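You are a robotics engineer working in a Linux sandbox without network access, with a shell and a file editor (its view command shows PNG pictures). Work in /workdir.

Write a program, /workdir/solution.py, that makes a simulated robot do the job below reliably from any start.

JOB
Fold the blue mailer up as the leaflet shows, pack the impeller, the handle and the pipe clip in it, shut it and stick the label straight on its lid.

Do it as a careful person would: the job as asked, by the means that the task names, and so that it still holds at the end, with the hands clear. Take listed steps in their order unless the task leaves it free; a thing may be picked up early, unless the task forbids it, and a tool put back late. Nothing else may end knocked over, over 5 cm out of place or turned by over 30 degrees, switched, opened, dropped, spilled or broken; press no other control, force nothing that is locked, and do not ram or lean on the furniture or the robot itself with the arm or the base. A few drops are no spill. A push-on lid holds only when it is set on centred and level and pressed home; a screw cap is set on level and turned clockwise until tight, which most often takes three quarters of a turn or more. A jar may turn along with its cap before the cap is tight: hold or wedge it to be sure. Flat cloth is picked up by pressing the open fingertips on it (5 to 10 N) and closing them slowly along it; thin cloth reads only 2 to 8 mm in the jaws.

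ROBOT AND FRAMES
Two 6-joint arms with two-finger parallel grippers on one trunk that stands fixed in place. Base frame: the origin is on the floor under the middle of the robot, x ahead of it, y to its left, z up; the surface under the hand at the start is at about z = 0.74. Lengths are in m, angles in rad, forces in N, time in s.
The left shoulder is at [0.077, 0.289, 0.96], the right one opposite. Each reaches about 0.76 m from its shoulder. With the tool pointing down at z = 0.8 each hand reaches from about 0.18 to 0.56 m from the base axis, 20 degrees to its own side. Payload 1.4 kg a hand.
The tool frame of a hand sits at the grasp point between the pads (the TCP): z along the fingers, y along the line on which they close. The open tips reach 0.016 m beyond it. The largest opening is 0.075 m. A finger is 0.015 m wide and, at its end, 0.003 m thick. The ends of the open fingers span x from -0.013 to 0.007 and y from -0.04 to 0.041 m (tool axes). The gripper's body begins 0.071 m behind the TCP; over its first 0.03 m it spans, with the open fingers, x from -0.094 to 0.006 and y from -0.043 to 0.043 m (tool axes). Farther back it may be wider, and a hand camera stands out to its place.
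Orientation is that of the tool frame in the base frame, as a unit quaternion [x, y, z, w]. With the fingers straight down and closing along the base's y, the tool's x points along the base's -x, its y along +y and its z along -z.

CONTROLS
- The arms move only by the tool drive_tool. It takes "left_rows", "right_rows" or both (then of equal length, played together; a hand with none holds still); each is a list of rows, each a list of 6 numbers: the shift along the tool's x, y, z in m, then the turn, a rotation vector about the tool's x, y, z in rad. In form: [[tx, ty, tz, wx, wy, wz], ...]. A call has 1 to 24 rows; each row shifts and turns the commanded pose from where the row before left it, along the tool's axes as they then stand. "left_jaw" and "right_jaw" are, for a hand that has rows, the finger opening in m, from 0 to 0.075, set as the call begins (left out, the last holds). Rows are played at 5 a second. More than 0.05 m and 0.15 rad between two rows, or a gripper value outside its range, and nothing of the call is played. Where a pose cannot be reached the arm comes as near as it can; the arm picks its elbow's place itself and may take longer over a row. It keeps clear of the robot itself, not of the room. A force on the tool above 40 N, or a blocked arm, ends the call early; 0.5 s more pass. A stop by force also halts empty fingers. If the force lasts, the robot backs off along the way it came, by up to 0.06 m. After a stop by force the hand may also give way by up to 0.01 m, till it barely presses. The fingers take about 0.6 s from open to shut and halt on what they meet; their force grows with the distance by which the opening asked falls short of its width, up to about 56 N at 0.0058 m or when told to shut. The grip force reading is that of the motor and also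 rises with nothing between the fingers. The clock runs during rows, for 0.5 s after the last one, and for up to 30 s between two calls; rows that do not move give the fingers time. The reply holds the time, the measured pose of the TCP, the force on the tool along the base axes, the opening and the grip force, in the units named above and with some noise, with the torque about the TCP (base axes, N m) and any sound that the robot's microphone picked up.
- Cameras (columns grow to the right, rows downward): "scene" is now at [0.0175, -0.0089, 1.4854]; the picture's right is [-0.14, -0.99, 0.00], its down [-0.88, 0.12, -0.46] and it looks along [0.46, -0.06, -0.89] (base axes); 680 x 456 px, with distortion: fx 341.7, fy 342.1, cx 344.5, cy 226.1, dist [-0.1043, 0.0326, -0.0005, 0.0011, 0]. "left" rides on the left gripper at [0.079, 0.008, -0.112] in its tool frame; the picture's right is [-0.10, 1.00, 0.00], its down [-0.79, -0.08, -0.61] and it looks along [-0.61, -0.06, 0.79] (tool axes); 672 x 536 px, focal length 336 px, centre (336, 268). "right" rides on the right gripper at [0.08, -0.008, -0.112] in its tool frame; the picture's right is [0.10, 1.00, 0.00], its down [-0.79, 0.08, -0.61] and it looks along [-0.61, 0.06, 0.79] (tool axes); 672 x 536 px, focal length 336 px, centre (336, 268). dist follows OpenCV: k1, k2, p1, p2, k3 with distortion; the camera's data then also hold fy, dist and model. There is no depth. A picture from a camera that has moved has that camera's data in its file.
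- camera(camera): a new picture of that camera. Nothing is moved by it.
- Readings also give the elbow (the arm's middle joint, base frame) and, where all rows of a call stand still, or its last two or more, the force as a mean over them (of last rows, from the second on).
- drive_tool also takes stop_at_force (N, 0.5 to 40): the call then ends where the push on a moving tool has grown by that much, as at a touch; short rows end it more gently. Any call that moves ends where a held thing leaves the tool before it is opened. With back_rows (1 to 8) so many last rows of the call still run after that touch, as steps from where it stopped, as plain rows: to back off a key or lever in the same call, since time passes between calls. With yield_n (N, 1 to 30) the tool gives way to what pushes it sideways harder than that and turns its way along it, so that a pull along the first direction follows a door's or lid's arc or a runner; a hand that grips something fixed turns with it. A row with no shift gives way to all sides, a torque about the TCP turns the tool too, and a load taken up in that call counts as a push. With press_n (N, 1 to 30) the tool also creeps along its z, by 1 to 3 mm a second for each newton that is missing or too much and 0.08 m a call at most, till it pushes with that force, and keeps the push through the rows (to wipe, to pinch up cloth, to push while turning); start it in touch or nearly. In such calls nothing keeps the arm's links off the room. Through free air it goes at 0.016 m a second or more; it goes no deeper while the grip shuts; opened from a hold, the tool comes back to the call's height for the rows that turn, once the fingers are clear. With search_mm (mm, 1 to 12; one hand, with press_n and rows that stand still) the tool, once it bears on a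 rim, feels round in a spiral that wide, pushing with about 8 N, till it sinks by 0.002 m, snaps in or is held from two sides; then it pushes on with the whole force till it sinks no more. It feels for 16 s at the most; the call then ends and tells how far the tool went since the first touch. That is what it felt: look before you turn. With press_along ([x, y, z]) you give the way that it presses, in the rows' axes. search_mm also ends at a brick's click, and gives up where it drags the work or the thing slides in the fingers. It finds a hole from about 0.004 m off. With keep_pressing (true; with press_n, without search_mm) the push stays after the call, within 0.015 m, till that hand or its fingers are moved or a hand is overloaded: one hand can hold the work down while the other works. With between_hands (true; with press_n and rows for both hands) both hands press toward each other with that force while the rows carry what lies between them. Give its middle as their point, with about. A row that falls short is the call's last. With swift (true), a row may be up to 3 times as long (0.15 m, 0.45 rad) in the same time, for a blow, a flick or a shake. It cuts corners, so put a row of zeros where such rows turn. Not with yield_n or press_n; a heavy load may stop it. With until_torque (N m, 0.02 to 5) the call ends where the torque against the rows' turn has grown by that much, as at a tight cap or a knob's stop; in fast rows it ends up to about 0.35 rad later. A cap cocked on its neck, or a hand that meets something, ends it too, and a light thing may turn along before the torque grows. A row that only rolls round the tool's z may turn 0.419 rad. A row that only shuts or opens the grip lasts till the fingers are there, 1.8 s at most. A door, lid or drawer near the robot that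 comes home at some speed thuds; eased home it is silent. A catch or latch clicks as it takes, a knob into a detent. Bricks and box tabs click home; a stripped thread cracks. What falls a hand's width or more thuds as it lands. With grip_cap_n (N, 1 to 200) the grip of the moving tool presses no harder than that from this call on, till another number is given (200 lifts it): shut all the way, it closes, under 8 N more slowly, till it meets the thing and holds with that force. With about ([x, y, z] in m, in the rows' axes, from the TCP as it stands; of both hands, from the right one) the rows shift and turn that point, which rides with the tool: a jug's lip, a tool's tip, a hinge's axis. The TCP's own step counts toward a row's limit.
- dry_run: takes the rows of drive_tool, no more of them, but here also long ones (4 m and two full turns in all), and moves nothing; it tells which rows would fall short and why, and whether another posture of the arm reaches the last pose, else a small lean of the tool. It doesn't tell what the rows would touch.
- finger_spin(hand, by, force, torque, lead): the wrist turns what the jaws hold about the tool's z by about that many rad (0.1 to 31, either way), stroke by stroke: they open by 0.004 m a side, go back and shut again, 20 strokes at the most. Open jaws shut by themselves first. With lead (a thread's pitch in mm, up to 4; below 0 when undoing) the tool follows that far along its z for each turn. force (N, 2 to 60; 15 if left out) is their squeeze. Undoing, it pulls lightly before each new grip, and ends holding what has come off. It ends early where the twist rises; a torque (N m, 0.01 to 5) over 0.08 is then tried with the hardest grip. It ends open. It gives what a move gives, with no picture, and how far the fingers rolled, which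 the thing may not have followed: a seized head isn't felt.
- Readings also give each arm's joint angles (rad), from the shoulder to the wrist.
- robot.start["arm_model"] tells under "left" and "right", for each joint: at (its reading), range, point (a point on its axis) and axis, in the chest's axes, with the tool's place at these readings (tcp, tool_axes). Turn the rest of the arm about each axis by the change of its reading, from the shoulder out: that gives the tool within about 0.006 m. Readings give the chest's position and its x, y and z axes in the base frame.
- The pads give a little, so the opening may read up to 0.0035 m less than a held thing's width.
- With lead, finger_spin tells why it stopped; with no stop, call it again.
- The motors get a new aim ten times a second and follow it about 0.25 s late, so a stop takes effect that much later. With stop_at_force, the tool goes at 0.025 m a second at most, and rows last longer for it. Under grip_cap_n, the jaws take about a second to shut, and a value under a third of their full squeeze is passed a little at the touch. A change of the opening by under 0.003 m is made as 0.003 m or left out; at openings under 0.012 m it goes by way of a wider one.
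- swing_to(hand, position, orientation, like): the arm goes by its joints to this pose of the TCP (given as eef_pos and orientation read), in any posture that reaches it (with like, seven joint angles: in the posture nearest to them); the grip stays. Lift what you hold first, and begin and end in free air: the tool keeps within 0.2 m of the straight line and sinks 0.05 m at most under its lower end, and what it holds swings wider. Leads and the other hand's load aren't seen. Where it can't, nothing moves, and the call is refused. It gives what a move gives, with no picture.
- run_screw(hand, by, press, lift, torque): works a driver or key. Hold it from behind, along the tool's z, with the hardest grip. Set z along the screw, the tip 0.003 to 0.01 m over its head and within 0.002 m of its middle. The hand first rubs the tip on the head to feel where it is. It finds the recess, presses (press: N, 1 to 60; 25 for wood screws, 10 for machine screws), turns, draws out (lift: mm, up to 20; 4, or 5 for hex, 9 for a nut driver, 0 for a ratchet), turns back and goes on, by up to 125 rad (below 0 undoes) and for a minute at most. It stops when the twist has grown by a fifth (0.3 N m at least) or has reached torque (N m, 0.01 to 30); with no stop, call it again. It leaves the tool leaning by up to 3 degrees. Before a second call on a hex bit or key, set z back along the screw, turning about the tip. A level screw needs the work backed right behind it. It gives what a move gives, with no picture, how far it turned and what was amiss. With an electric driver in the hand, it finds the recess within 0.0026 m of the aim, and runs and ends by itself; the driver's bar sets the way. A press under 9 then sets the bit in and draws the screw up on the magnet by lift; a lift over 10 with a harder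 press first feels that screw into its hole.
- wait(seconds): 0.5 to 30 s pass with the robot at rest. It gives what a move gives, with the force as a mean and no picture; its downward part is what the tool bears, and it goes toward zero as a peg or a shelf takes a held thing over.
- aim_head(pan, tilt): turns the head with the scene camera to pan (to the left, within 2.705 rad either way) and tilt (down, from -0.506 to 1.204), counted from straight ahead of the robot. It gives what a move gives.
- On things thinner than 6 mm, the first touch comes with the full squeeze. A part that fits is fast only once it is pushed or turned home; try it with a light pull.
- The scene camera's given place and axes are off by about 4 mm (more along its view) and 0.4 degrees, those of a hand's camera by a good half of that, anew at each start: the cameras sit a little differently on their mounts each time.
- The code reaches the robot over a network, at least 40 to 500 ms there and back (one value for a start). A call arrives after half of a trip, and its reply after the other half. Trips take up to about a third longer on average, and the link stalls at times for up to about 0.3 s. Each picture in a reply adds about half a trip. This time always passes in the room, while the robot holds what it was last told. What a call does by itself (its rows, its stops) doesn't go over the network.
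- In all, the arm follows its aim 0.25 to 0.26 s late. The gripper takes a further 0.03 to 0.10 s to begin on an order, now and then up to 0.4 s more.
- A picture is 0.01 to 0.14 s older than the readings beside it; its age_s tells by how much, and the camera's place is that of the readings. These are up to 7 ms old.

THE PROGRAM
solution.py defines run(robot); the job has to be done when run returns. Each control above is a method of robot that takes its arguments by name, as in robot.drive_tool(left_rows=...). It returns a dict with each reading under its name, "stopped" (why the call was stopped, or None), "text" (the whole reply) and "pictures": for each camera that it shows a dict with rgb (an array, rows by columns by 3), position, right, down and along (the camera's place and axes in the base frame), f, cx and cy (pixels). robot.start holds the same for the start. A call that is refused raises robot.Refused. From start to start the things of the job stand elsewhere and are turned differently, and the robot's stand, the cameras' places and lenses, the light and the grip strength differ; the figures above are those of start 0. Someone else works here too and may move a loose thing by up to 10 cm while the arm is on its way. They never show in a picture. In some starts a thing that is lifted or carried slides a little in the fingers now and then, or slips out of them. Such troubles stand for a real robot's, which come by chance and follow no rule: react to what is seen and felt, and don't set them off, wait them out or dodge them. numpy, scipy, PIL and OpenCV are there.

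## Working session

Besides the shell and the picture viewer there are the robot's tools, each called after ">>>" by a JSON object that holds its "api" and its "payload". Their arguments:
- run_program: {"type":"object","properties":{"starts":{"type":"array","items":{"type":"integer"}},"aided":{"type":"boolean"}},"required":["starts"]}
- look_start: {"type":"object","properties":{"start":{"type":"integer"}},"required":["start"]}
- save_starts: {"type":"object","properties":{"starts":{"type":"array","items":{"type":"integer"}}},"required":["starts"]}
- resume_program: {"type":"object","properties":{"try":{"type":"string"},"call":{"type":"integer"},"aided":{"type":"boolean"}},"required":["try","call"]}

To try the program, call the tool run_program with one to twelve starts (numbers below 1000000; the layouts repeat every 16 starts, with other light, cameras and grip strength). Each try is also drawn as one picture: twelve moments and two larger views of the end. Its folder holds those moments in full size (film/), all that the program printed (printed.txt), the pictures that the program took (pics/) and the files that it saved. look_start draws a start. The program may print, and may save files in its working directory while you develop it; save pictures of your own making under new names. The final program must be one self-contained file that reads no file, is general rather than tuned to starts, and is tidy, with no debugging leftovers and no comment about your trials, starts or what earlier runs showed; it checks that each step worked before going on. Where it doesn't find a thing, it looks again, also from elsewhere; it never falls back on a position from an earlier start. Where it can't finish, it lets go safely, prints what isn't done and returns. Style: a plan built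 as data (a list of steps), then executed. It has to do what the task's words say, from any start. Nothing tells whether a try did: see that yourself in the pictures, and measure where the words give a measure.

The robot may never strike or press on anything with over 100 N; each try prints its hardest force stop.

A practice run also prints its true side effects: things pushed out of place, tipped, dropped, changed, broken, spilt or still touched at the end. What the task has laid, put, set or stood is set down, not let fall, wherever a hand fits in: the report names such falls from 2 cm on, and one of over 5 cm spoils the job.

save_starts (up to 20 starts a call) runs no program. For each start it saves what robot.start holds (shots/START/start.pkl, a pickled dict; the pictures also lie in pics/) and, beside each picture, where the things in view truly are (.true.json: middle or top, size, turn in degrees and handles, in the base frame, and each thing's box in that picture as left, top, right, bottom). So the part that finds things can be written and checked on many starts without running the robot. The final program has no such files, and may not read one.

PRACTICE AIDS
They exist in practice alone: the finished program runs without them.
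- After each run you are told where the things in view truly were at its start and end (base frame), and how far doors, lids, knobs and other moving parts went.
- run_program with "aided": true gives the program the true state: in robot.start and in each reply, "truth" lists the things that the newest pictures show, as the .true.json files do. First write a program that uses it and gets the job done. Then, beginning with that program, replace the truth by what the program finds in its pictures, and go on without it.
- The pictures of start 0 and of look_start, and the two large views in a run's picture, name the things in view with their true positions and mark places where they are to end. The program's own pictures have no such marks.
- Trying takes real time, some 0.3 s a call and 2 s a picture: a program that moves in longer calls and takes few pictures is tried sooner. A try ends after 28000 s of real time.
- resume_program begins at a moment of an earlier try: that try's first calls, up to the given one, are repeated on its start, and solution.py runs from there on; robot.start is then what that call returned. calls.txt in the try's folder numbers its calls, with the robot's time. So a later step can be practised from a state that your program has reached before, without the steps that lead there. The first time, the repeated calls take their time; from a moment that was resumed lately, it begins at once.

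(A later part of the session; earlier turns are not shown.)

```bash
cd /workdir/src; cat d_track.py
```

```text
# ---------------------------------------------------------------- seeing

class View:
    """A picture with its lens, its colours evened out, and the camera's pose."""

    def __init__(self, name, picture):
        self.name = name
        self.focus = np.array([picture["f"], picture.get("fy", picture["f"])])
        self.centre = np.array([picture["cx"], picture["cy"]])
        self.dist = np.array(picture.get("dist", np.zeros(5)))
        axes = np.c_[picture["right"], picture["down"], picture["along"]]
        self.told = pose(picture["position"], Rotation.from_matrix(axes).as_matrix())
        self.pose = self.told
        rgb = cv2.GaussianBlur(np.asarray(picture["rgb"]).astype(np.float32), (0, 0), 0.6)
        spread = (rgb.max(2) - rgb.min(2)) / (rgb.max(2) + 1)
        grey = rgb[(spread < 0.3) & (rgb.mean(2) > 70)]
        white = np.median(grey / grey.mean(1)[:, None], 0) if len(grey) > 2000 else np.ones(3)
        self.rgb = rgb / white.astype(np.float32)
        self.blue = self.rgb[..., 2] - self.rgb[..., 0]
        self.tint = self.blue / (self.rgb[..., 2] + self.rgb[..., 0] + 20)
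        self.hidden = np.zeros(self.blue.shape, np.uint8)

    @property
    def eye(self):
        return self.pose[:3, 3]

    def depth(self, points):
        return (points - self.eye) @ self.pose[:3, 2]

    def project(self, points):
        local = (points - self.eye) @ self.pose[:3, :3]
        x, y = (local[:, :2] / np.maximum(local[:, 2:], 0.005)).T
        k1, k2, p1, p2, k3 = self.dist
        r = np.minimum(x * x + y * y, 2.0)
        gain = 1 + k1 * r + k2 * r * r + k3 * r ** 3
        flat = np.c_[x * gain + 2 * p1 * x * y + p2 * (r + 2 * x * x),
                     y * gain + p1 * (r + 2 * y * y) + 2 * p2 * x * y]
        return flat * self.focus + self.centre

    def hide(self, hulls):
        """Mark what the robot's own parts cover."""
        self.hidden[:] = 0
        for corners in hulls:
            corners = corners[self.depth(corners) > 0.015]
            if len(corners) > 2:
                outline = cv2.convexHull(np.clip(self.project(corners), -9000, 9000).astype(np.int32))
                cv2.fillConvexPoly(self.hidden, outline, 1)
        self.hidden = cv2.dilate(self.hidden, np.ones((7, 7), np.uint8))

    def weigh(self):
        """A coarse map: 1 where the picture is blue, -1 where it isn't, 0 where it can't tell."""
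        self.shrink = 4 if self.name in HANDS else 2
        evidence = np.clip((self.tint - 0.17) / 0.08, -1, 1) * (1 - self.hidden)
        evidence[(evidence < 0) & (self.rgb.max(2) < 45)] = 0
        self.evidence = cv2.resize(evidence, None, fx=1 / self.shrink, fy=1 / self.shrink, interpolation=cv2.INTER_AREA)

    def paint(self, mask, corners):
        """Add a convex polygon to a mask of the coarse map's size."""
        depth = self.depth(corners) - 0.02
        if depth.min() < 0:
            after, beyond = np.roll(corners, -1, 0), np.roll(depth, -1)
            cuts = corners + (after - corners) * (depth / (depth - beyond + 1e-12))[:, None]
            corners = np.stack([corners, cuts], 1)[np.c_[depth >= 0, depth * beyond < 0]]
        if len(corners) > 2:
            pixels = (self.project(corners) + 0.5) / self.shrink - 0.5
            cv2.fillConvexPoly(mask, np.round(pixels * 8).astype(np.int32), 1, shift=3)

    def sample(self, image, pixels, outside=0.0, order=1):
        return map_coordinates(image, [pixels[..., 1], pixels[..., 0]], order=order, cval=outside)

    def covered(self, pixels):
        return self.sample(self.hidden, pixels, 1, 0) > 0

    def blue_ends(self, pixels, normals, radius):
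        """How far along each normal the blue ends, the nearest such place within radius, or nan."""
        steps = np.arange(-np.ceil(radius.max()) - 3, np.ceil(radius.max()) + 3.1, 0.5)
        line = pixels[:, None] + normals[:, None] * steps[None, :, None]
        blue, tint, covered = self.sample(self.blue, line), self.sample(self.tint, line), self.covered(line)
        n = len(steps)

        def at(values, k):
            return values[:, 6 + k:n - 6 + k]

        inside = (at(blue, -3) + at(blue, -5)) / 2
        good = (at(tint, -4) > 0.22) & (at(tint, -6) > 0.22) & ~at(covered, -4) & ~at(covered, 4)
        good &= np.minimum(at(tint, 2), at(tint, 4)) < 0.55 * at(tint, -5)
        good &= np.minimum(at(blue, 2), at(blue, 4)) < 0.5 * inside
        slope = [at(blue, k - 1) - at(blue, k + 1) for k in (-1, 0, 1)]
        good &= (slope[1] >= slope[0]) & (slope[1] > slope[2]) & (slope[1] > 0.17 * inside)
        found = steps[6:-6] + 0.25 * (slope[0] - slope[2]) / np.minimum(slope[0] - 2 * slope[1] + slope[2], -1e-3)
        found = np.where(good & (np.abs(steps[6:-6]) <= radius[:, None]), found, np.inf)
        best = found[np.arange(len(found)), np.abs(found).argmin(1)]
        return np.where(np.isfinite(best), best, np.nan)


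PLACE = np.arange(3)
ANGLE = {name: 3 + k for k, name in enumerate(CREASES)}
OFFSET = {hand: 3 + len(CREASES) + 6 * k + np.arange(6) for k, hand in enumerate(HANDS)}
MOUNT = {name: 15 + len(CREASES) + 6 * k + np.arange(6) for k, name in enumerate(HANDS + ("scene",))}
PLAY = np.array([6, 5, 7, 6, 4, 4]) * 1e-3


class Tracker:
    """A Kalman filter over the mailer's place and creases and the errors of arms and cameras.

    It fits the outlines of the panels to the edges of the blue in a picture."""

    def __init__(self, arms):
        self.arms = arms
        sigma = np.full(MOUNT["scene"][-1] + 1, 0.3 * DEG)
        for hand in HANDS:
            sigma[OFFSET[hand]] = 0.02, 0.025, 0.025, 0.025, 0.035, 0.04
            sigma[MOUNT[hand]] = [0.002] * 3 + [0.25 * DEG] * 3
        sigma[MOUNT["scene"]] = [0.003, 0.003, 0.005] + [0.35 * DEG] * 3
        self.x, self.cov = np.zeros(len(sigma)), np.diag(sigma ** 2)
        self.seen_at = {hand: (arms[hand].q, arms[hand].load) for hand in HANDS}
        self.holder = self.held_at = None

    @property
    def frame(self):
        return pose((*self.x[:2], TABLE), turn((0, 0, self.x[2])))

    @property
    def poses(self):
        return panel_poses(self.frame, self.x[3:3 + len(CREASES)])

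    def posed(self, name, *degrees):
        """The pose that a panel would have with its crease, and those of its forebears, at these angles."""
        angles, crease = self.x[3:3 + len(CREASES)].copy(), name
        for value in degrees:
            angles[CREASES.index(crease)], crease = value * DEG, PANELS[crease].parent
        return panel_poses(self.frame, angles)[name]

    def angle(self, name):
        return self.x[ANGLE[name]] / DEG

    def doubt(self, name):
        return np.sqrt(self.cov[ANGLE[name], ANGLE[name]]) / DEG

    def loosen(self, index, sigma):
        self.cov[index, index] += np.square(sigma)

    def expect(self, name, degrees, within):
        k = ANGLE[name]
        self.cov[k, :] = self.cov[:, k] = 0
        self.x[k], self.cov[k, k] = degrees * DEG, (within * DEG) ** 2

    def shaken(self, mm, degrees):
        self.loosen(PLACE, (mm * MM, mm * MM, degrees * DEG))

    def ride(self, hand):
        """From now on the mailer moves with this hand, or with none."""
        self.holder, self.held_at = hand, hand and self.arms[hand].q

    def follow_holder(self):
        if self.holder:
            arm = self.arms[self.holder]
            before, now = (arm.chain(q + arm.offset)[0] for q in (self.held_at, arm.q))
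            spin = turn_of(now[:3, :3] @ before[:3, :3].T)[2]
            self.x[:2] = (now[:3, 3] + turn((0, 0, spin)) @ (self.frame - before)[:3, 3])[:2]
            self.x[2] += spin
            self.held_at = arm.q

    def place_camera(self, view):
        """Put the view where the camera truly is; returns the axes and points of the arm's joints."""
        mount = self.x[MOUNT[view.name]]
        view.pose = view.told @ pose(mount[:3], turn(mount[3:]))
        for hand, arm in self.arms.items():
            arm.offset = self.x[OFFSET[hand]]
        if view.name in HANDS:
            arm = self.arms[view.name]
            true, points, axes = arm.chain(arm.q + arm.offset)
            view.pose = true @ inverse(arm.chain(arm.q)[0]) @ view.pose
            return axes, points

    def prepare(self, view):
        if view.name in HANDS:
            arm, (q, load) = self.arms[view.name], self.seen_at[view.name]
            self.loosen(OFFSET[view.name], PLAY * min(1.3, 0.15 + np.linalg.norm(arm.q - q) / 0.5))
            self.loosen(OFFSET[view.name], np.minimum(0.012, 0.25 * np.abs(arm.load - load)))
            self.seen_at[view.name] = arm.q, arm.load
        self.place_camera(view)
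        hulls = []
        for hand, arm in self.arms.items():
            parts, camera = arm.hulls()
            hulls += parts[:3] if hand == view.name else parts + [camera]
        view.hide(hulls)
        view.weigh()

    def outline(self, view, wanted=slice(None)):
        """The rim points that should show as edges: index, place, pixel, normal, pixels per metre."""
        poses = self.poses
        index = np.arange(len(RIM))[wanted]
        m = np.array(list(poses.values()))[RIM_PANEL[index]]
        points = np.einsum("nij,nj->ni", m[:, :3, :3], RIM[index]) + m[:, :3, 3]
        out, face = np.einsum("nij,nj->ni", m[:, :3, :3], RIM_OUT[index]), m[:, :3, 2]
        sight = view.eye - points
        far = np.linalg.norm(sight, axis=1)
        sight /= far[:, None]
        facing = (face * sight).sum(1)
        points = points + face * np.sign(facing)[:, None] * CARD / 2
        across = np.cross(np.cross(out, face), sight)
        across *= (np.sign((across * out).sum(1)) / (np.linalg.norm(across, axis=1) + 1e-9))[:, None]
        pixels = view.project(points)
        along = view.project(points + np.cross(out, face) * MM) - pixels
        normals = along[:, ::-1] * (1, -1) / (np.linalg.norm(along, axis=1)[:, None] + 1e-9)
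        scale = ((view.project(points + across * MM) - pixels) * normals).sum(1) / MM
        normals *= np.sign(scale)[:, None]
        scale = np.abs(scale)
        gap = across * (3 / (scale + 1e-9))[:, None]
        ok = (view.depth(points) > 0.03) & (np.abs(facing) > 0.12) & ~view.covered(pixels)
        ok &= np.abs(first_hit(poses, view.eye, points - gap) - 1) * far < 0.001 + 5 / (scale * np.abs(facing) + 1e-9)
        behind = first_hit(poses, view.eye, points + gap)
        ok &= np.isinf(behind) | (RIM_CUT[index] & ((out * sight).sum(1) * CARD * scale > 1.2) & (behind > 1))
        return index[ok], points[ok], pixels[ok], normals[ok], (across * scale[:, None])[ok]

    def slopes(self, view, index, points, gain):
        """How each edge moves in the picture with each unknown."""
        moment = np.cross(points, gain)

        def turning(axes, pivots):
            return moment @ axes.T + gain @ np.cross(pivots, axes).T

        poses, jac = self.poses, np.zeros((len(index), len(self.x)))
        jac[:, :2] = gain[:, :2]
        jac[:, 2:3] = turning(np.array([[0, 0, 1.0]]), self.frame[:3, 3])
        axes = np.array([poses[n][:3, :3] @ PANELS[n].axis for n in CREASES])
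        pivots = np.array([carry(poses[n], PANELS[n].point) for n in CREASES])
        jac[:, 3:3 + len(CREASES)] = turning(axes, pivots) * RIM_MOVED[index]
        if view.name in HANDS:
            jac[:, OFFSET[view.name]] = -turning(*self.place_camera(view))
        jac[:, MOUNT[view.name]] = -np.c_[gain @ view.pose[:3, :3], turning(view.pose[:3, :3].T, view.eye)]
        return jac

    def fit(self, view, wanted=slice(None), rounds=9):
        """Update from one picture. Returns, for the rim points in view, their index and whether they match."""
        start, prior = self.x.copy(), np.linalg.inv(self.cov)
        information = prior
        for k in range(rounds):
            self.place_camera(view)
            index, points, pixels, normals, gain = self.outline(view, wanted)
            if len(index) < 8:
                return index, np.zeros(len(index), bool)
            jac, scale = self.slopes(view, index, points, gain), np.linalg.norm(gain, axis=1)
            noise = np.hypot(0.5, scale * np.where(RIM_CUT[index], 0.5, 1.2) * MM)
            spread = np.sqrt(((jac @ self.cov) * jac).sum(1)) * 0.6 ** k
            miss = view.blue_ends(pixels, normals, np.clip(3 * spread, 1.5 + 2 * noise, 45))
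            ok = np.isfinite(miss)
            step, loose = np.zeros(len(start)), np.hypot(noise, 0.6 * spread)[ok]
            for _ in range(4):
                weight = 0.25 / noise[ok] ** 2 / (1 + ((miss[ok] - jac[ok] @ step) / loose) ** 2) ** 2
                weight *= (noise[ok] / loose) ** 1
                information = prior + jac[ok].T @ (weight[:, None] * jac[ok])
                step = np.linalg.solve(information, jac[ok].T @ (weight * miss[ok]) + prior @ (start - self.x))
            self.x = self.x + step
        self.cov = np.linalg.inv(information)
        self.place_camera(view)
        return index, np.abs(np.nan_to_num(miss, nan=99)) < 0.7 + 1.5 * noise

    def overlap(self, view, k=None, steps=(0,)):
        """How well the panels cover the blue and nothing else, with unknown k changed by each of the steps."""
        poses, still = self.poses, np.zeros(view.evidence.shape, np.uint8)
        corners = {name: carry(m, PANELS[name].corners) for name, m in poses.items()}
        crease = CREASES[k - 3] if k is not None and k > 2 else None
        moving = [name for name in PANELS if crease is None or hangs_on(name, crease)]
        for name in PANELS.keys() - moving:
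            view.paint(still, corners[name])
        scores = []
        for step in steps:
            if crease:
                panel = PANELS[crease]
                change = pivot(carry(poses[crease], panel.point), poses[crease][:3, :3] @ panel.axis * step)
            else:
                change = pivot(self.frame[:3, 3], (0, 0, step)) if k == 2 else pose(np.eye(3)[k or 0] * step)
            mask = still.copy()
            for name in moving:
                view.paint(mask, carry(change, corners[name]))
            scores.append(cv2.sumElems(view.evidence * mask)[0])
        return np.array(scores)

    def surprise(self, view):
        """The one change of the place or of a crease that explains the blue best: gain, unknown, new value."""
        options = []
        for k in range(3 + len(CREASES)):
            if k < 2:
                steps = np.array([-25, -16, -10, -5, 5, 10, 16, 25]) * MM
            elif k == 2:
                steps = np.array([-9, -5, -2.5, 2.5, 5, 9]) * DEG
            else:
                steps = np.array([-100, -80, -60, -45, -33, -24, -16, -10, -5, 5, 10, 16, 24, 33, 45, 60, 80]) * DEG
                steps = steps[np.abs(self.x[k] + steps - 66 * DEG) < 80 * DEG]
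            scores = self.overlap(view, k, np.r_[0, steps])
            gains = scores[1:] - scores[0] - 8 * np.log1p(steps ** 2 / self.cov[k, k]) - 10 * np.abs(steps)
            options.append((gains.max(), k, self.x[k] + steps[gains.argmax()]))
        return max(options)

    def update(self, view):
        """Update from one picture, giving up beliefs that it plainly contradicts. Returns as fit does."""
        start, cov = self.x.copy(), self.cov.copy()
        result = self.fit(view)
        for _ in range(4):
            gain, k, value = self.surprise(view)
            if gain < 0:
                break
            kept, score = (self.x, self.cov), self.overlap(view)[0] + result[1].sum()
            start[k], cov[k, :], cov[:, k] = value, 0, 0
            cov[k, k] = (4 * MM if k < 2 else 2 * DEG if k == 2 else 5 * DEG) ** 2
            self.x, self.cov = start.copy(), cov.copy()
            other = self.fit(view)
            if self.overlap(view)[0] + other[1].sum() < score + 20:
                self.x, self.cov = kept
                self.place_camera(view)
                break
            result = other
        return result

    def find(self, view, name, low, high):
        """Search a crease's angle between two bounds; returns how many points of its outline show."""
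        moved = RIM_MOVED[:, CREASES.index(name)]
        before, scores = self.angle(name), {}
        self.fit(view, ~moved, 6)
        for degrees in np.arange(low, high + 1, 1.5):
            self.x[ANGLE[name]] = degrees * DEG
            index, _, pixels, normals, gain = self.outline(view, moved)
            if len(index):
                radius = 1.5 + 2.5 * MM * np.linalg.norm(gain, axis=1)
                near = np.nan_to_num(1 - (view.blue_ends(pixels, normals, radius) / radius) ** 2)
                scores[degrees] = (near - 0.25).sum()
        if not scores or max(scores.values()) < 3:
            self.expect(name, before, (high - low) / 4)
            return 0
        self.expect(name, max(scores, key=scores.get), 3)
        index, match = self.fit(view)
        return int(match[moved[index]].sum())
```

```bash
cd /workdir/src; cat d_xfind.py e_rig.py z_dev.py x/com.py mk.py mock.py sh.py
```

```text
# ---------------------------------------------------------------- searching

class Chart:
    """A picture redrawn on a level plane. Rows run along x, columns along y."""

    def __init__(self, view, height, centre, reach, cell):
        self.view, self.height, self.cell = view, height, cell
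        self.corner = np.subtract(centre[:2], reach)
        x, y = np.meshgrid(*[low + np.arange(2 * r / cell) * cell for low, r in
                             zip(self.corner, np.broadcast_to(reach, 2))], indexing="ij")
        self.places = np.dstack([x, y])
        points = np.c_[x.ravel(), y.ravel(), np.full(x.size, height)]
        self.pixels = view.project(points).reshape(*x.shape, 2).astype(np.float32)
        ahead = view.depth(points) > 0.6 * np.linalg.norm(points - view.eye, axis=1)
        self.seen = ahead.reshape(x.shape) & ~view.covered(self.pixels)

    def draw(self, image):
        return cv2.remap(image.astype(np.float32), self.pixels, None, cv2.INTER_LINEAR) * self.seen

    def stamp(self, shapes, radius):
        """Outlines (in metres about the middle), each with its value, as a small square map."""
        n = int(radius / self.cell)
        fine = np.zeros((3 * (2 * n + 1),) * 2, np.float32)
        for outline, value in shapes:
            cv2.fillPoly(fine, [np.round(3 * (outline[:, 1::-1] / self.cell + n) + 1).astype(np.int32)], value)
        return cv2.GaussianBlur(cv2.resize(fine, (2 * n + 1,) * 2, interpolation=cv2.INTER_AREA), (0, 0), 0.6)

    def match(self, image, stamps):
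        """The best fit of any of the stamps, which are given by their yaw: score (1 at best), x, y, yaw."""
        def spread(values, kernel):
            return cv2.filter2D(values.astype(np.float32), -1, kernel, borderType=cv2.BORDER_CONSTANT)

        evidence, best = self.draw(image), (-1, 0, 0, 0)
        for yaw, (stamp, window) in stamps.items():
            own = spread(0.25 + 0.75 * self.seen, stamp ** 2)
            scores = 2 * spread(evidence, stamp) / (spread(evidence ** 2, window) + np.maximum(own, 0.6 * (stamp ** 2).sum()))
            k = np.unravel_index(scores.argmax(), scores.shape)
            best = max(best, (scores[k], *self.places[k], yaw))
        return best


def ring(radius, start, end, centre=0.0):
    return [(radius * cos(a), centre + radius * sin(a)) for a in np.linspace(start, end, 24)]


def oblong(x0, x1, y):
    return [(x0, -y), (x1, -y), (x1, y), (x0, y)]


def coloured(low, high):
    """A test for strong colours with a hue between these degrees."""
    def test(view):
        hue, saturation, value = cv2.split(cv2.cvtColor(view.rgb / 255, cv2.COLOR_RGB2HSV))
        inside = np.minimum(hue - low, high - hue) / 4
        return np.clip(inside, 0, 1) * np.clip((saturation - 0.3) / 0.2, 0, 1) * (value > 0.1)

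    return test


def lighter(view, size):
    """How much lighter than its surroundings each pixel is, as a ratio's logarithm."""
    grey = view.rgb.mean(2)
    small = cv2.resize(grey, None, fx=0.25, fy=0.25, interpolation=cv2.INTER_AREA)
    around = cv2.medianBlur(np.clip(small, 0, 255).astype(np.uint8), size)
    return np.log((grey + 8) / (cv2.resize(around, grey.shape[::-1]) + 8.0))


def white(view):
    colourless = view.rgb.min(2) > 0.72 * view.rgb.max(2)
    return np.clip((lighter(view, 35 if view.name in HANDS else 11) - 0.04) / 0.16, 0, 1) * colourless


def white_on_dark(view):
    return np.clip(lighter(view, 101 if view.name in HANDS else 45) / 0.3 + 0.3, -1, 1)


class Thing:
    """Something with a known outline (mm) at a known height, and where it was last seen."""

    def __init__(self, name, test, height, shapes, yaws=range(0, 360, 6), margin=7, least=0.55):
        self.name, self.test, self.height, self.yaws, self.margin, self.least = name, test, height, yaws, margin, least
        self.shapes = [(np.c_[outline, np.zeros(len(outline))] * MM, value) for outline, value in shapes]
        self.radius = max(np.linalg.norm(outline, axis=1).max() for outline, _ in self.shapes)
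        self.pose = None

    def search(self, view, centre, reach):
        """Look for it within reach of the centre. Returns whether it is there."""
        def stamps(yaws):
            made = {}
            for yaw in yaws:
                stamp = chart.stamp([(outline @ about("z", yaw).T, value) for outline, value in self.shapes],
                                    self.radius + (self.margin + 3) * MM)
                edge = np.ones((2 * int(self.margin * MM / chart.cell) + 1,) * 2, np.uint8)
                made[yaw] = stamp, cv2.dilate((np.abs(stamp) > 0.1).astype(np.float32), edge)
            return made

        evidence = self.test(view)
        chart = Chart(view, self.height, centre, np.add(reach, self.radius), 2.5 * MM)
        _, x, y, yaw = chart.match(evidence, stamps(self.yaws))
        chart = Chart(view, self.height, (x, y), self.radius + 0.02, MM)
        self.score, x, y, yaw = chart.match(evidence, stamps(yaw + np.arange(-6, 7, 1.5)))
        if self.score > self.least:
            self.pose = pose((x, y, self.height), about("z", yaw))
        return self.score > self.least


def make_parts():
    bar = [(47.5, -15), (47.5, 4), (36.5, 15), (-36.5, 15), (-47.5, 4), (-47.5, -15),
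           (-36.5, -15), (-36.5, -1), (-31, 4), (31, 4), (36.5, -1), (36.5, -15)]
    plate = [(-27, -20), (27, -20), (27, -12), (-27, -12)]
    clasp = ring(20.5, 118, 422, 2.5) + ring(15, 422, 118, 2.5)
    return {part.name: part for part in (
        Thing("handle", coloured(38, 68), TABLE + 9 * MM, [(bar, 1)]),
        Thing("impeller", coloured(4, 36), TABLE + 7 * MM, [(ring(26.5, 0, 360), 1)], yaws=[0]),
        Thing("pipe clip", white, TABLE + 15 * MM, [(plate, 1), (clasp, 1)]))}


LABEL_LONG, LABEL_WIDE, OVERHANG = 91, 100, 23
FEEDER = oblong(OVERHANG, OVERHANG + 119, 60)
FEEDER_TOP = TABLE + 75 * MM


def make_label():
    """The label on its feeder. Its origin is the middle of the edge that stands out."""
    shapes = [(FEEDER, -1), (oblong(0, LABEL_LONG, LABEL_WIDE / 2), 0.8)]
    return Thing("label", white_on_dark, FEEDER_TOP, shapes, range(-90, 91, 6), margin=0, least=0.6)
# ---------------------------------------------------------------- the robot

class Rig:
    """The robot's controls in terms of true fingertip poses, and what is known of the scene."""

    def __init__(self, robot):
        self.robot = robot
        self.arms = {hand: Arm(hand, robot.start) for hand in HANDS}
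        self.mailer = Tracker(self.arms)
        self.clicks = 0

    def call(self, control, **arguments):
        reply = getattr(self.robot, control)(**arguments)
        self.clicks += sum(line.count("click") for line in reply["text"].split("\n") if line.startswith("heard"))
        if "left_joint angles" in reply:
            for arm in self.arms.values():
                arm.read(reply)
            self.mailer.follow_holder()
        return reply

    def wait(self, seconds):
        self.call("wait", seconds=float(seconds))

    def picture(self, camera):
        view = View(camera, self.call("camera", camera=camera)["pictures"][camera])
        self.mailer.prepare(view)
        return view

    def look(self, camera):
        return self.mailer.update(self.picture(camera))

    def measure(self, name, likely, low, high, *cameras):
        """A crease's angle in degrees, from the first of the cameras that sees its panel well."""
        self.mailer.expect(name, likely, 10)
        for camera in cameras:
            if self.mailer.find(self.picture(camera), name, low, high) >= 8 and self.mailer.doubt(name) < 2:
                return self.mailer.angle(name)
        return None

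    def spot(self, hand, x, y, z, *attitude):
        """A pose in the mailer's frame, with y counted toward the hand's own side."""
        return self.at(x, SIGN[hand] * y, z, aim(hand, *attitude))

    def at(self, x, y, z, axes):
        """A pose given in the mailer's frame, in millimetres."""
        return self.mailer.frame @ pose(np.array([x, y, z]) * MM, axes)

    def along(self, x, y, z):
        return self.mailer.frame[:3, :3] @ np.array([x, y, z], float)

    def where(self, hand):
        """The fingertips in the mailer's frame, in millimetres."""
        return carry(inverse(self.mailer.frame), self.arms[hand].tip[:3, 3]) / MM

    def play(self, commands, rest, options):
        """Send joint commands to the arms as rows, followed by rest rows that stand still."""
        rows = {hand: [] for hand in commands}
        for k in range(max(map(len, commands.values())) + rest):
            ends = {hand: (self.arms[hand].sent, qs[min(k, len(qs) - 1)]) for hand, qs in commands.items()}
            steps = [self.arms[hand].step(*ends[hand]) for hand in ends]
            n = 1 + int(max(max(np.linalg.norm(s[:3]) / 0.045, np.linalg.norm(s[3:]) / 0.135) for s in steps))
            for hand, (a, b) in ends.items():
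                qs = np.linspace(a, b, n + 1)
                rows[hand] += [self.arms[hand].step(*pair).tolist() for pair in zip(qs, qs[1:])]
                self.arms[hand].sent = b
        for k in range(0, len(rows[hand]), 24):
            reply = self.call("drive_tool", **{hand + "_rows": rows[hand][k:k + 24] for hand in rows}, **options)
            if reply["stopped"] or "out of reach" in reply["text"]:
                for hand in rows:
                    self.arms[hand].resync()
                if reply["stopped"] and len(rows) == 1:
                    idle = self.arms[OTHER[hand]]
                    kept, idle.sent = idle.sent, idle.q.copy()
                    self.play({idle.hand: [kept]}, 1, {})
                kind = Slipped if "left the tool" in reply["text"] else Trouble
                raise kind(f"the move was cut short: {reply['stopped'] or 'out of reach'}")

    def rebase(self, hand):
        """Give the arm its command anew as a pose, so that no error of the rows before lives on."""
        arm = self.arms[hand]
        arm.resync()
        tool = arm.chain(arm.q)[0]
        self.call("swing_to", hand=hand, position=tool[:3, 3].tolist(), like=np.insert(arm.q, 2, 0).tolist(),
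                  orientation=Rotation.from_matrix(tool[:3, :3]).as_quat().tolist())

    def move(self, hand, targets, force=(0, 0, 0), step=25, swing=6, jaw=None, settle=0, rest=2, contact=TIP,
             loaded=False, **options):
        """Take the fingertips through the targets, step mm and swing degrees a row.

        force is the push of the fingertips (one, or one for each target); settle is how often a
        remaining miss is corrected. Unless the hand is loaded, card that leaves the fingers is no trouble."""
        arm = self.arms[hand]
        targets = targets if isinstance(targets, list) else [targets]
        path, forces = [arm.goal], []
        for target, push in zip(targets, np.broadcast_to(force, (len(targets), 3))):
            piece = between(path[-1], target, step * MM, swing * DEG)
            path += piece
            forces += [push] * len(piece)
        if jaw is not None:
            options[hand + "_jaw"] = jaw * MM
        before, path = arm.q, path[1:]
        for again in (True, True, True, False):
            try:
                self.play({hand: arm.commands(path, forces, contact)}, rest, options)
                break
            except Slipped:
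                if loaded or not again:
                    raise
                k = np.argmin([np.linalg.norm((place - arm.tip)[:3, 3]) for place in path])
                path, forces = path[k:], forces[k:]
        for _ in range(settle):
            if np.linalg.norm((arm.tip - path[-1])[:3, 3]) < 0.9 * MM:
                break
            arm.learn(before)
            before = arm.q
            self.play({hand: arm.commands(path[-1:], forces[-1:])}, 1, {})


# ---- dev harness
import pickle, traceback, zlib, base64, time
np.set_printoptions(precision=1, suppress=True, linewidth=200)
TN={'front wall':'front','back wall':'back','lid':'lid','tuck flap':'tuck'}
for _s in HANDS: TN.update({f'{_s} outer wall':f'{_s} outer',f'{_s} wall top':f'{_s} top',f'{_s} inner wall':f'{_s} inner',f'{_s} front ear':f'{_s} front ear',f'{_s} back ear':f'{_s} back ear',f'{_s} lid wing':f'{_s} wing'})
def short(n): return ''.join(w[0] for w in n.split()) if ' ' in n else n
class DevRig(Rig):
    seed=False; clicks=0
    def __init__(s,robot):
        super().__init__(robot); s.truth={}; s.n=0; s.t=0; s.fresh={}; s.note(robot.start)
    def note(s,r):
        s.t=r.get('t',s.t)
        if r.get('truth'): s.fresh={}
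        for t in r.get('truth',[]):
            s.truth[t['name']]=t
            if t['name'][12:] in TN and 'now' in t: s.fresh[TN[t['name'][12:]]]=t['now']
        x=[l for l in r['text'].split('\n') if not l.startswith(('left_','right_','chest','head','t:','taken')) and 'joints allow' not in l]
        if x or r['stopped']: print('  !!',s.n,str(x)[:170])
    def call(s,control,**a):
        r=super().call(control,**a); s.n+=1; s.note(r)
        if control=='camera': s.pic=r['pictures'][a['camera']]
        return r
    def state(rig): return dict(arms={h:rig.arms[h].__dict__ for h in HANDS},mailer={n:v for n,v in rig.mailer.__dict__.items() if n!='arms'},rig={n:v for n,v in rig.__dict__.items() if n not in('robot','pic','arms','mailer')})
    def reseed(s,pos=False):
        m=s.truth['blue mailer']; k=s.mailer
        d=np.r_[m['centre'][:2],(m['yaw']+90)*DEG]-k.x[:3]
        if pos or np.abs(d[:2]).max()>0.012 or abs(d[2])>3*DEG: k.x[:3]+=d; k.shaken(4,1.5)
        for n,a in s.fresh.items(): k.expect(n,a,1.5)
    def picture(s,c):
        if s.seed: s.reseed()
        v=super().picture(c); s.view=None
        pickle.dump((c,s.pic,s.state(),s.fresh),open(f'look{s.n:03d}.pkl','wb'))
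        return v
    def look(s,c):
        t0=s.arms[c].tip if c in HANDS else None; f0=s.mailer.frame
        i,ok=super().look(c)
        if t0 is not None and (ok.sum()<0.75*len(i) or np.linalg.norm(((inverse(s.mailer.frame)@s.arms[c].tip)-(inverse(f0)@t0))[:3,3])>0.005): print(f'  look{s.n} {c} {ok.sum()}/{len(i)} d',((inverse(s.mailer.frame)@s.arms[c].tip)-(inverse(f0)@t0))[:3,3]*1000)
        return i,ok
    def measure(s,name,likely,*a):
        r=super().measure(name,likely,*a); s.show(f"  measure {name} likely {likely:.0f} -> {'None' if r is None else '%.1f+-%.1f'%(r,s.mailer.doubt(name))} true {s.fresh.get(name,'?')}"); return r
    def show(s,tag,*hs):
        o=f'{tag} #{s.n} '
        for h in hs: o+=f"{h[0]}:{s.where(h)} F{np.round(s.arms[h].force@s.mailer.frame[:3,:3]).astype(int)} j{s.arms[h].jaw*1000:.1f}/{getattr(s.arms[h],'squeeze',0):.0f} "
        m=s.truth.get('blue mailer')
        if m: o+=f"box({m['centre'][0]*1000:.0f},{m['centre'][1]*1000:.0f},{m['yaw']+90:.0f}{',t%d'%m['tilt'] if m['tilt'] else ''}) "+f"e({s.mailer.x[0]*1e3-m['centre'][0]*1e3:.0f},{s.mailer.x[1]*1e3-m['centre'][1]*1e3:.0f},{s.mailer.x[2]/DEG-m['yaw']-90:.0f}) "+' '.join(f'{short(n)}={a:.0f}' for n,a in sorted(s.fresh.items()) if abs(a)>1.5)
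        print(o)
def restore(st,robot=None):
    rig=DevRig.__new__(DevRig); rig.robot=robot
    rig.arms={h:Arm.__new__(Arm) for h in HANDS}; rig.mailer=Tracker.__new__(Tracker)
    for h in HANDS: rig.arms[h].__dict__.update(st['arms'][h]); rig.arms[h].limits[2,0]=STRAIGHT_ELBOW
    rig.mailer.holder=None; rig.mailer.__dict__.update(st['mailer'],arms=rig.arms); rig.__dict__.update(st['rig'])
    rig.mailer.seen_at={h:v if type(v) is tuple else (v,rig.arms[h].load) for h,v in rig.mailer.seen_at.items()}; return rig
def run(robot):
    k0=0
    if RESUME:
        k0,st=pickle.loads(zlib.decompress(base64.b64decode(RESUME))); rig=restore(st,robot)
    else: rig=DevRig(robot)
    if type(robot).__name__=='Mock': robot.attach(rig)
    try:
        for k,(f,*a) in list(enumerate(DEV))[k0:]:
            print('==',k,f.__name__,*a,f'@{rig.n} t={rig.t}',*[f'{h[0]}-res {(m.sent-m.q-m.load)*1e3}' for h,m in rig.arms.items() if np.abs(m.sent-m.q-m.load).max()>0.042])
            rig.stage=k; pickle.dump((k,rig.state()),open(f'ck{k}.pkl','wb'))
            if f is stop: break
            f(rig,*a)
    except Exception as e: print('EXC',repr(e),[(f.name,f.lineno) for f in traceback.extract_tb(e.__traceback__)][1:])
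def stop(rig): pass
def init(rig):
    rig.reseed(True)
    for h in HANDS: park(rig,h)
    rig.look('scene')
def both(rig,targets,forces,n,jaw=None):
    rig.play({h:rig.arms[h].commands(targets[h],[np.array(forces[h],float)]*len(targets[h])) for h in targets},2,{})
def slide(rig,x,y,yaw,pts=((0,125),(0,-125))):
    F0=rig.mailer.x[:3].copy(); F1=np.array([x,y,yaw*DEG]); P=dict(zip(HANDS,pts)); R={h:aim(h,75,12,0) for h in HANDS}
    def at(h,t,z=3):
        f=F0+(F1-F0)*t; return pose(carry(pose((*f[:2],TABLE),turn((0,0,f[2]))),np.array([*P[h],z])*MM),R[h])
    for h in HANDS:
        rig.move(h,[at(h,0,120),at(h,0,50)],jaw=0); rig.look(h); rig.move(h,at(h,0,10),settle=1); rig.move(h,at(h,0),step=3,force=(0,0,-8))
    n=int(max(np.linalg.norm((at(h,1)-at(h,0))[:3,3]) for h in HANDS)/0.008)+2
    pull={h:np.r_[3*(at(h,1)-at(h,0))[:2,3]/np.linalg.norm((at(h,1)-at(h,0))[:2,3]),-8] for h in HANDS}
    start={h:(rig.arms[h].tip-at(h,0))[:3,3]*(1,1,0) for h in HANDS}; rig.show('start',*HANDS)
    both(rig,{h:[pose(start[h])@at(h,t) for t in np.linspace(0,1,n)[1:]] for h in HANDS},pull,n); rig.show('slid',*HANDS)
    shift=dict(start)
    for _ in range(1):
        err={h:((at(h,1)-rig.arms[h].tip)[:3,3]+start[h])*(1,1,0) for h in HANDS}; shift={h:shift[h]+err[h] for h in HANDS}
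        both(rig,{h:[pose(shift[h])@at(h,1)] for h in HANDS},pull,1); rig.show(f'slid',*HANDS)
    rig.mailer.x[:3]=F0+0.85*(F1-F0); rig.mailer.shaken(12,3)
    both(rig,{h:[rig.arms[h].tip] for h in HANDS},{h:(0,0,-3) for h in HANDS},1)
    both(rig,{h:[pose((0,0,z))@rig.arms[h].goal for z in(0.005,0.015,0.04,0.07,0.11,0.15)] for h in HANDS},{h:(0,0,0) for h in HANDS},1)
    for h in HANDS: park(rig,h)
    rig.look('scene'); rig.show('placed')
#!/usr/bin/env python3
"mk.py exp.py [run stage]: build a dev solution, optionally resuming at a stage of an earlier run"
import sys,glob,zlib,base64,pickle,os,py_compile
os.chdir('/workdir/src'); s=''.join(open(f).read() for f in sorted(glob.glob('[a-y]_*.py')))+open('z_dev.py').read()+open('x/com.py').read()+open(sys.argv[1]).read()
r='None'
if len(sys.argv)>2:
    d=glob.glob(f'../runs/{int(sys.argv[2]):03d}_*')[0]; b=open(f'{d}/ck{sys.argv[3]}.pkl','rb').read(); r=repr(base64.b64encode(zlib.compress(b)))
    print('resume',os.path.basename(d),pickle.loads(b)[1]['rig']['n'])
open('../solution.py','w').write(s+f'\nRESUME={r}\n'); py_compile.compile('../solution.py',doraise=True)
"kinematic stand-in for the robot: catches exceptions, unreachable poses and keep-clear hits. usage: mock.py start"
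import sys,os,pickle,json,glob,io,contextlib
sys.path[:0]=['/workdir','/workdir/dev']; os.chdir('/workdir/dev'); import geo
os.makedirs('/tmp/mock',exist_ok=True); os.chdir('/tmp/mock')
import solution as S, numpy as np
import g2; os.chdir('/tmp/mock')
S.Tracker.surprise=lambda t,v:(-1,0,0)
S.Tracker.find=lambda t,v,n,lo,hi:(t.expect(n,t.angle(n),0.5),99)[1]
class Mock:
    class Refused(Exception): pass
    def __init__(s,n):
        s.start=pickle.load(open(f'/workdir/shots/{n}/start.pkl','rb')); t={}
        for f in glob.glob(f'/workdir/shots/{n}/pics/*.true.json'):
            j=json.load(open(f)); t.update({x['name']:x for x in(j if isinstance(j,list) else j['things'])})
        s.start['truth']=list(t.values()); s.said=set()
        s.X={h:S.inverse(S.Arm(h,s.start).chain(S.Arm(h,s.start).q)[0])@S.View(h,s.start['pictures'][h]).told for h in S.HANDS}
    def attach(s,rig):
        s.rig=rig; rig.seed=False; s.q={h:a.q for h,a in rig.arms.items()}; s.jaw={h:a.jaw for h,a in rig.arms.items()}
        cm=S.Arm.commands
        def commands(arm,path,forces,*x):
            q=arm.wanted; out=cm(arm,path,forces,*x); o=rig.arms[S.OTHER[arm.hand]]; B=geo.full(o.hand,o.goal,o.wanted,o.jaw)
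            for M,qc in list(zip(path,out))[::2]+[(path[-1],out[-1])]:
                C=geo.full(arm.hand,arm.chain(qc)[0]@S.TIP,qc,arm.jaw); Bc=geo.full(o.hand,o.chain(o.sent)[0]@S.TIP,o.sent,o.jaw)
                q=arm.solve(M,q); M0=M; M=arm.chain(q+arm.offset)[0]@S.TIP; bent=np.linalg.norm(S.turn_of(M0[:3,:3].T@M[:3,:3]))/S.DEG; A=geo.full(arm.hand,M,q,arm.jaw); l=geo.hand(arm.hand,arm.jaw)[1]; n=len(l)
                fr=rig.mailer.poses; hc=g2.handclear(arm.hand,M,s.jaw[arm.hand] if s.nj is None else s.nj,fr); hc.pop('plate'); hc.pop('table'); hc.update({'L'+k:d.min() for k,d in g2.pd(fr,A[n:]).items()})
                for k,v,lim in(*[(k,v,0.003) for k,v in hc.items()],('cplate',geo.plate(C[:n,:3]).min(),0.010),('clink',(geo.plate(C[n:,:3])-C[n:,3]).min(),0.018),('carm',geo.armarm(C[::2],Bc[::2]),0.015),('plate',geo.plate(A[:n,:3]).min(),0.008),('arm',geo.armarm(A[::2],B[::2]),0.015),('table',A[:n][l>1,2].min()-0.74,0.008),('bent',-bent/1000,-0.001)):
                    if v<lim: s.warn(rig,arm.hand,k,v,M)
            return out
        S.Arm.commands=commands; mv=S.Rig.move
        def move(r,h,*a,**k):
            s.nj=k['jaw']/1000 if k.get('jaw') is not None else None; return mv(r,h,*a,**k)
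        S.Rig.move=move
    nj=None; W={}
    def warn(s,rig,h,k,v,M):
        key=(rig.stage,h,k); p=S.carry(S.inverse(rig.mailer.frame),M[:3,3])*1e3; w=s.W.setdefault(key,[9,None,rig.n,rig.n]); w[3]=rig.n
        if v<w[0]: w[:2]=v,p
    def reply(s):
        r=dict(stopped=None,text='',t=0)
        for h,a in s.rig.arms.items():
            q=np.zeros(7); q[S.JOINTS]=s.q[h]; r.update({h+'_joint angles':q,h+'_eef_pos':a.chain(s.q[h])[0][:3,3],h+'_force':[0,0,0],h+'_gripper_width':0.009 if abs(s.jaw[h]-0.007)<1e-6 else s.jaw[h],h+'_grasp_force':33})
        return r
    def drive_tool(s,**k):
        for h in S.HANDS:
            if h+'_rows' in k:
                R=np.array(k[h+'_rows']); assert len(R)<=24 and np.linalg.norm(R[:,:3],axis=1).max()<0.05 and np.linalg.norm(R[:,3:],axis=1).max()<0.15
                s.q[h]=s.rig.arms[h].wanted; s.jaw[h]=k.get(h+'_jaw',s.jaw[h])
        r=s.reply()
        if abs(k.get('left_jaw',0)-0.013)<1e-9 or abs(k.get('right_jaw',0)-0.013)<1e-9: r['text']='heard: click, click'
        return r
    def swing_to(s,**k): return s.reply()
    def wait(s,seconds): return s.reply()
    def aim_head(s,pan,tilt): return s.reply()
    def camera(s,camera):
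        p=dict(s.start['pictures'][camera]); p['rgb']=p['rgb']*0+120
        if camera in S.HANDS:
            M=s.rig.arms[camera].chain(s.q[camera])[0]@s.X[camera]; p.update(position=M[:3,3],right=M[:3,0],down=M[:3,1],along=M[:3,2])
        return dict(stopped=None,text='',pictures={camera:p})
o=io.StringIO()
with contextlib.redirect_stdout(o): S.run(Mock(int(sys.argv[1])))
for l in o.getvalue().split('\n'):
    if l.startswith('EXC') or len(sys.argv)>2: print(l)
    elif l.startswith('=='):
        k=int(l.split()[1]); w=[f"{h[0]}:{n} {v[0]*1e3:.0f}@{v[2]}-{v[3]}({v[1][0]:.0f},{v[1][1]:.0f},{v[1][2]:.0f})" for (st,h,n),v in Mock.W.items() if st==k and(len(sys.argv)<2 or os.environ.get('ALL') or n in('cplate','clink','carm','plate','arm','bent','table','feeder'))]
        print(l.split(' t=')[0][:50],*w)
#!/usr/bin/env python3
"sh.py run cols scale n...: montage of looks with the model's outline as it was before (red) and after (green) a refit"
import sys,glob,pickle,cv2,numpy as np
sys.path.insert(0,'/workdir'); import solution as S
d=glob.glob(f'/workdir/runs/{int(sys.argv[1]):03d}_*')[0]; cols=int(sys.argv[2]); sc=float(sys.argv[3]); ims=[]
for n in sys.argv[4:]:
    plain=n.endswith('p'); n=int(n.rstrip('p')); c,pic,st,fresh=pickle.load(open(f'{d}/look{n:03d}.pkl','rb')); k=S.restore(st).mailer
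    v=S.View(c,pic); k.prepare(v); im=cv2.resize(np.asarray(pic['rgb'])[:,:,::-1],None,fx=sc,fy=sc,interpolation=cv2.INTER_AREA if sc<1 else cv2.INTER_CUBIC)
    if not plain:
        for p in k.outline(v)[2]: cv2.circle(im,tuple(map(int,(p+0.5)*sc)),0,(0,0,255),-1)
        k.update(v)
        for p in k.outline(v)[2]: cv2.circle(im,tuple(map(int,(p+0.5)*sc)),1,(0,255,0),-1)
    if c!='scene': im=im[::-1,::-1].copy()
    elif 0: pass
    cv2.putText(im,f'{n} {c}',(3,14),0,0.5,(0,255,255),1); ims.append(im)
H=max(i.shape[0] for i in ims);W=max(i.shape[1] for i in ims)
g=np.zeros((H*((len(ims)+cols-1)//cols),W*cols,3),np.uint8)
for k,i in enumerate(ims): g[k//cols*H:k//cols*H+i.shape[0],k%cols*W:k%cols*W+i.shape[1]]=i
cv2.imwrite('/tmp/m.png',g)
```

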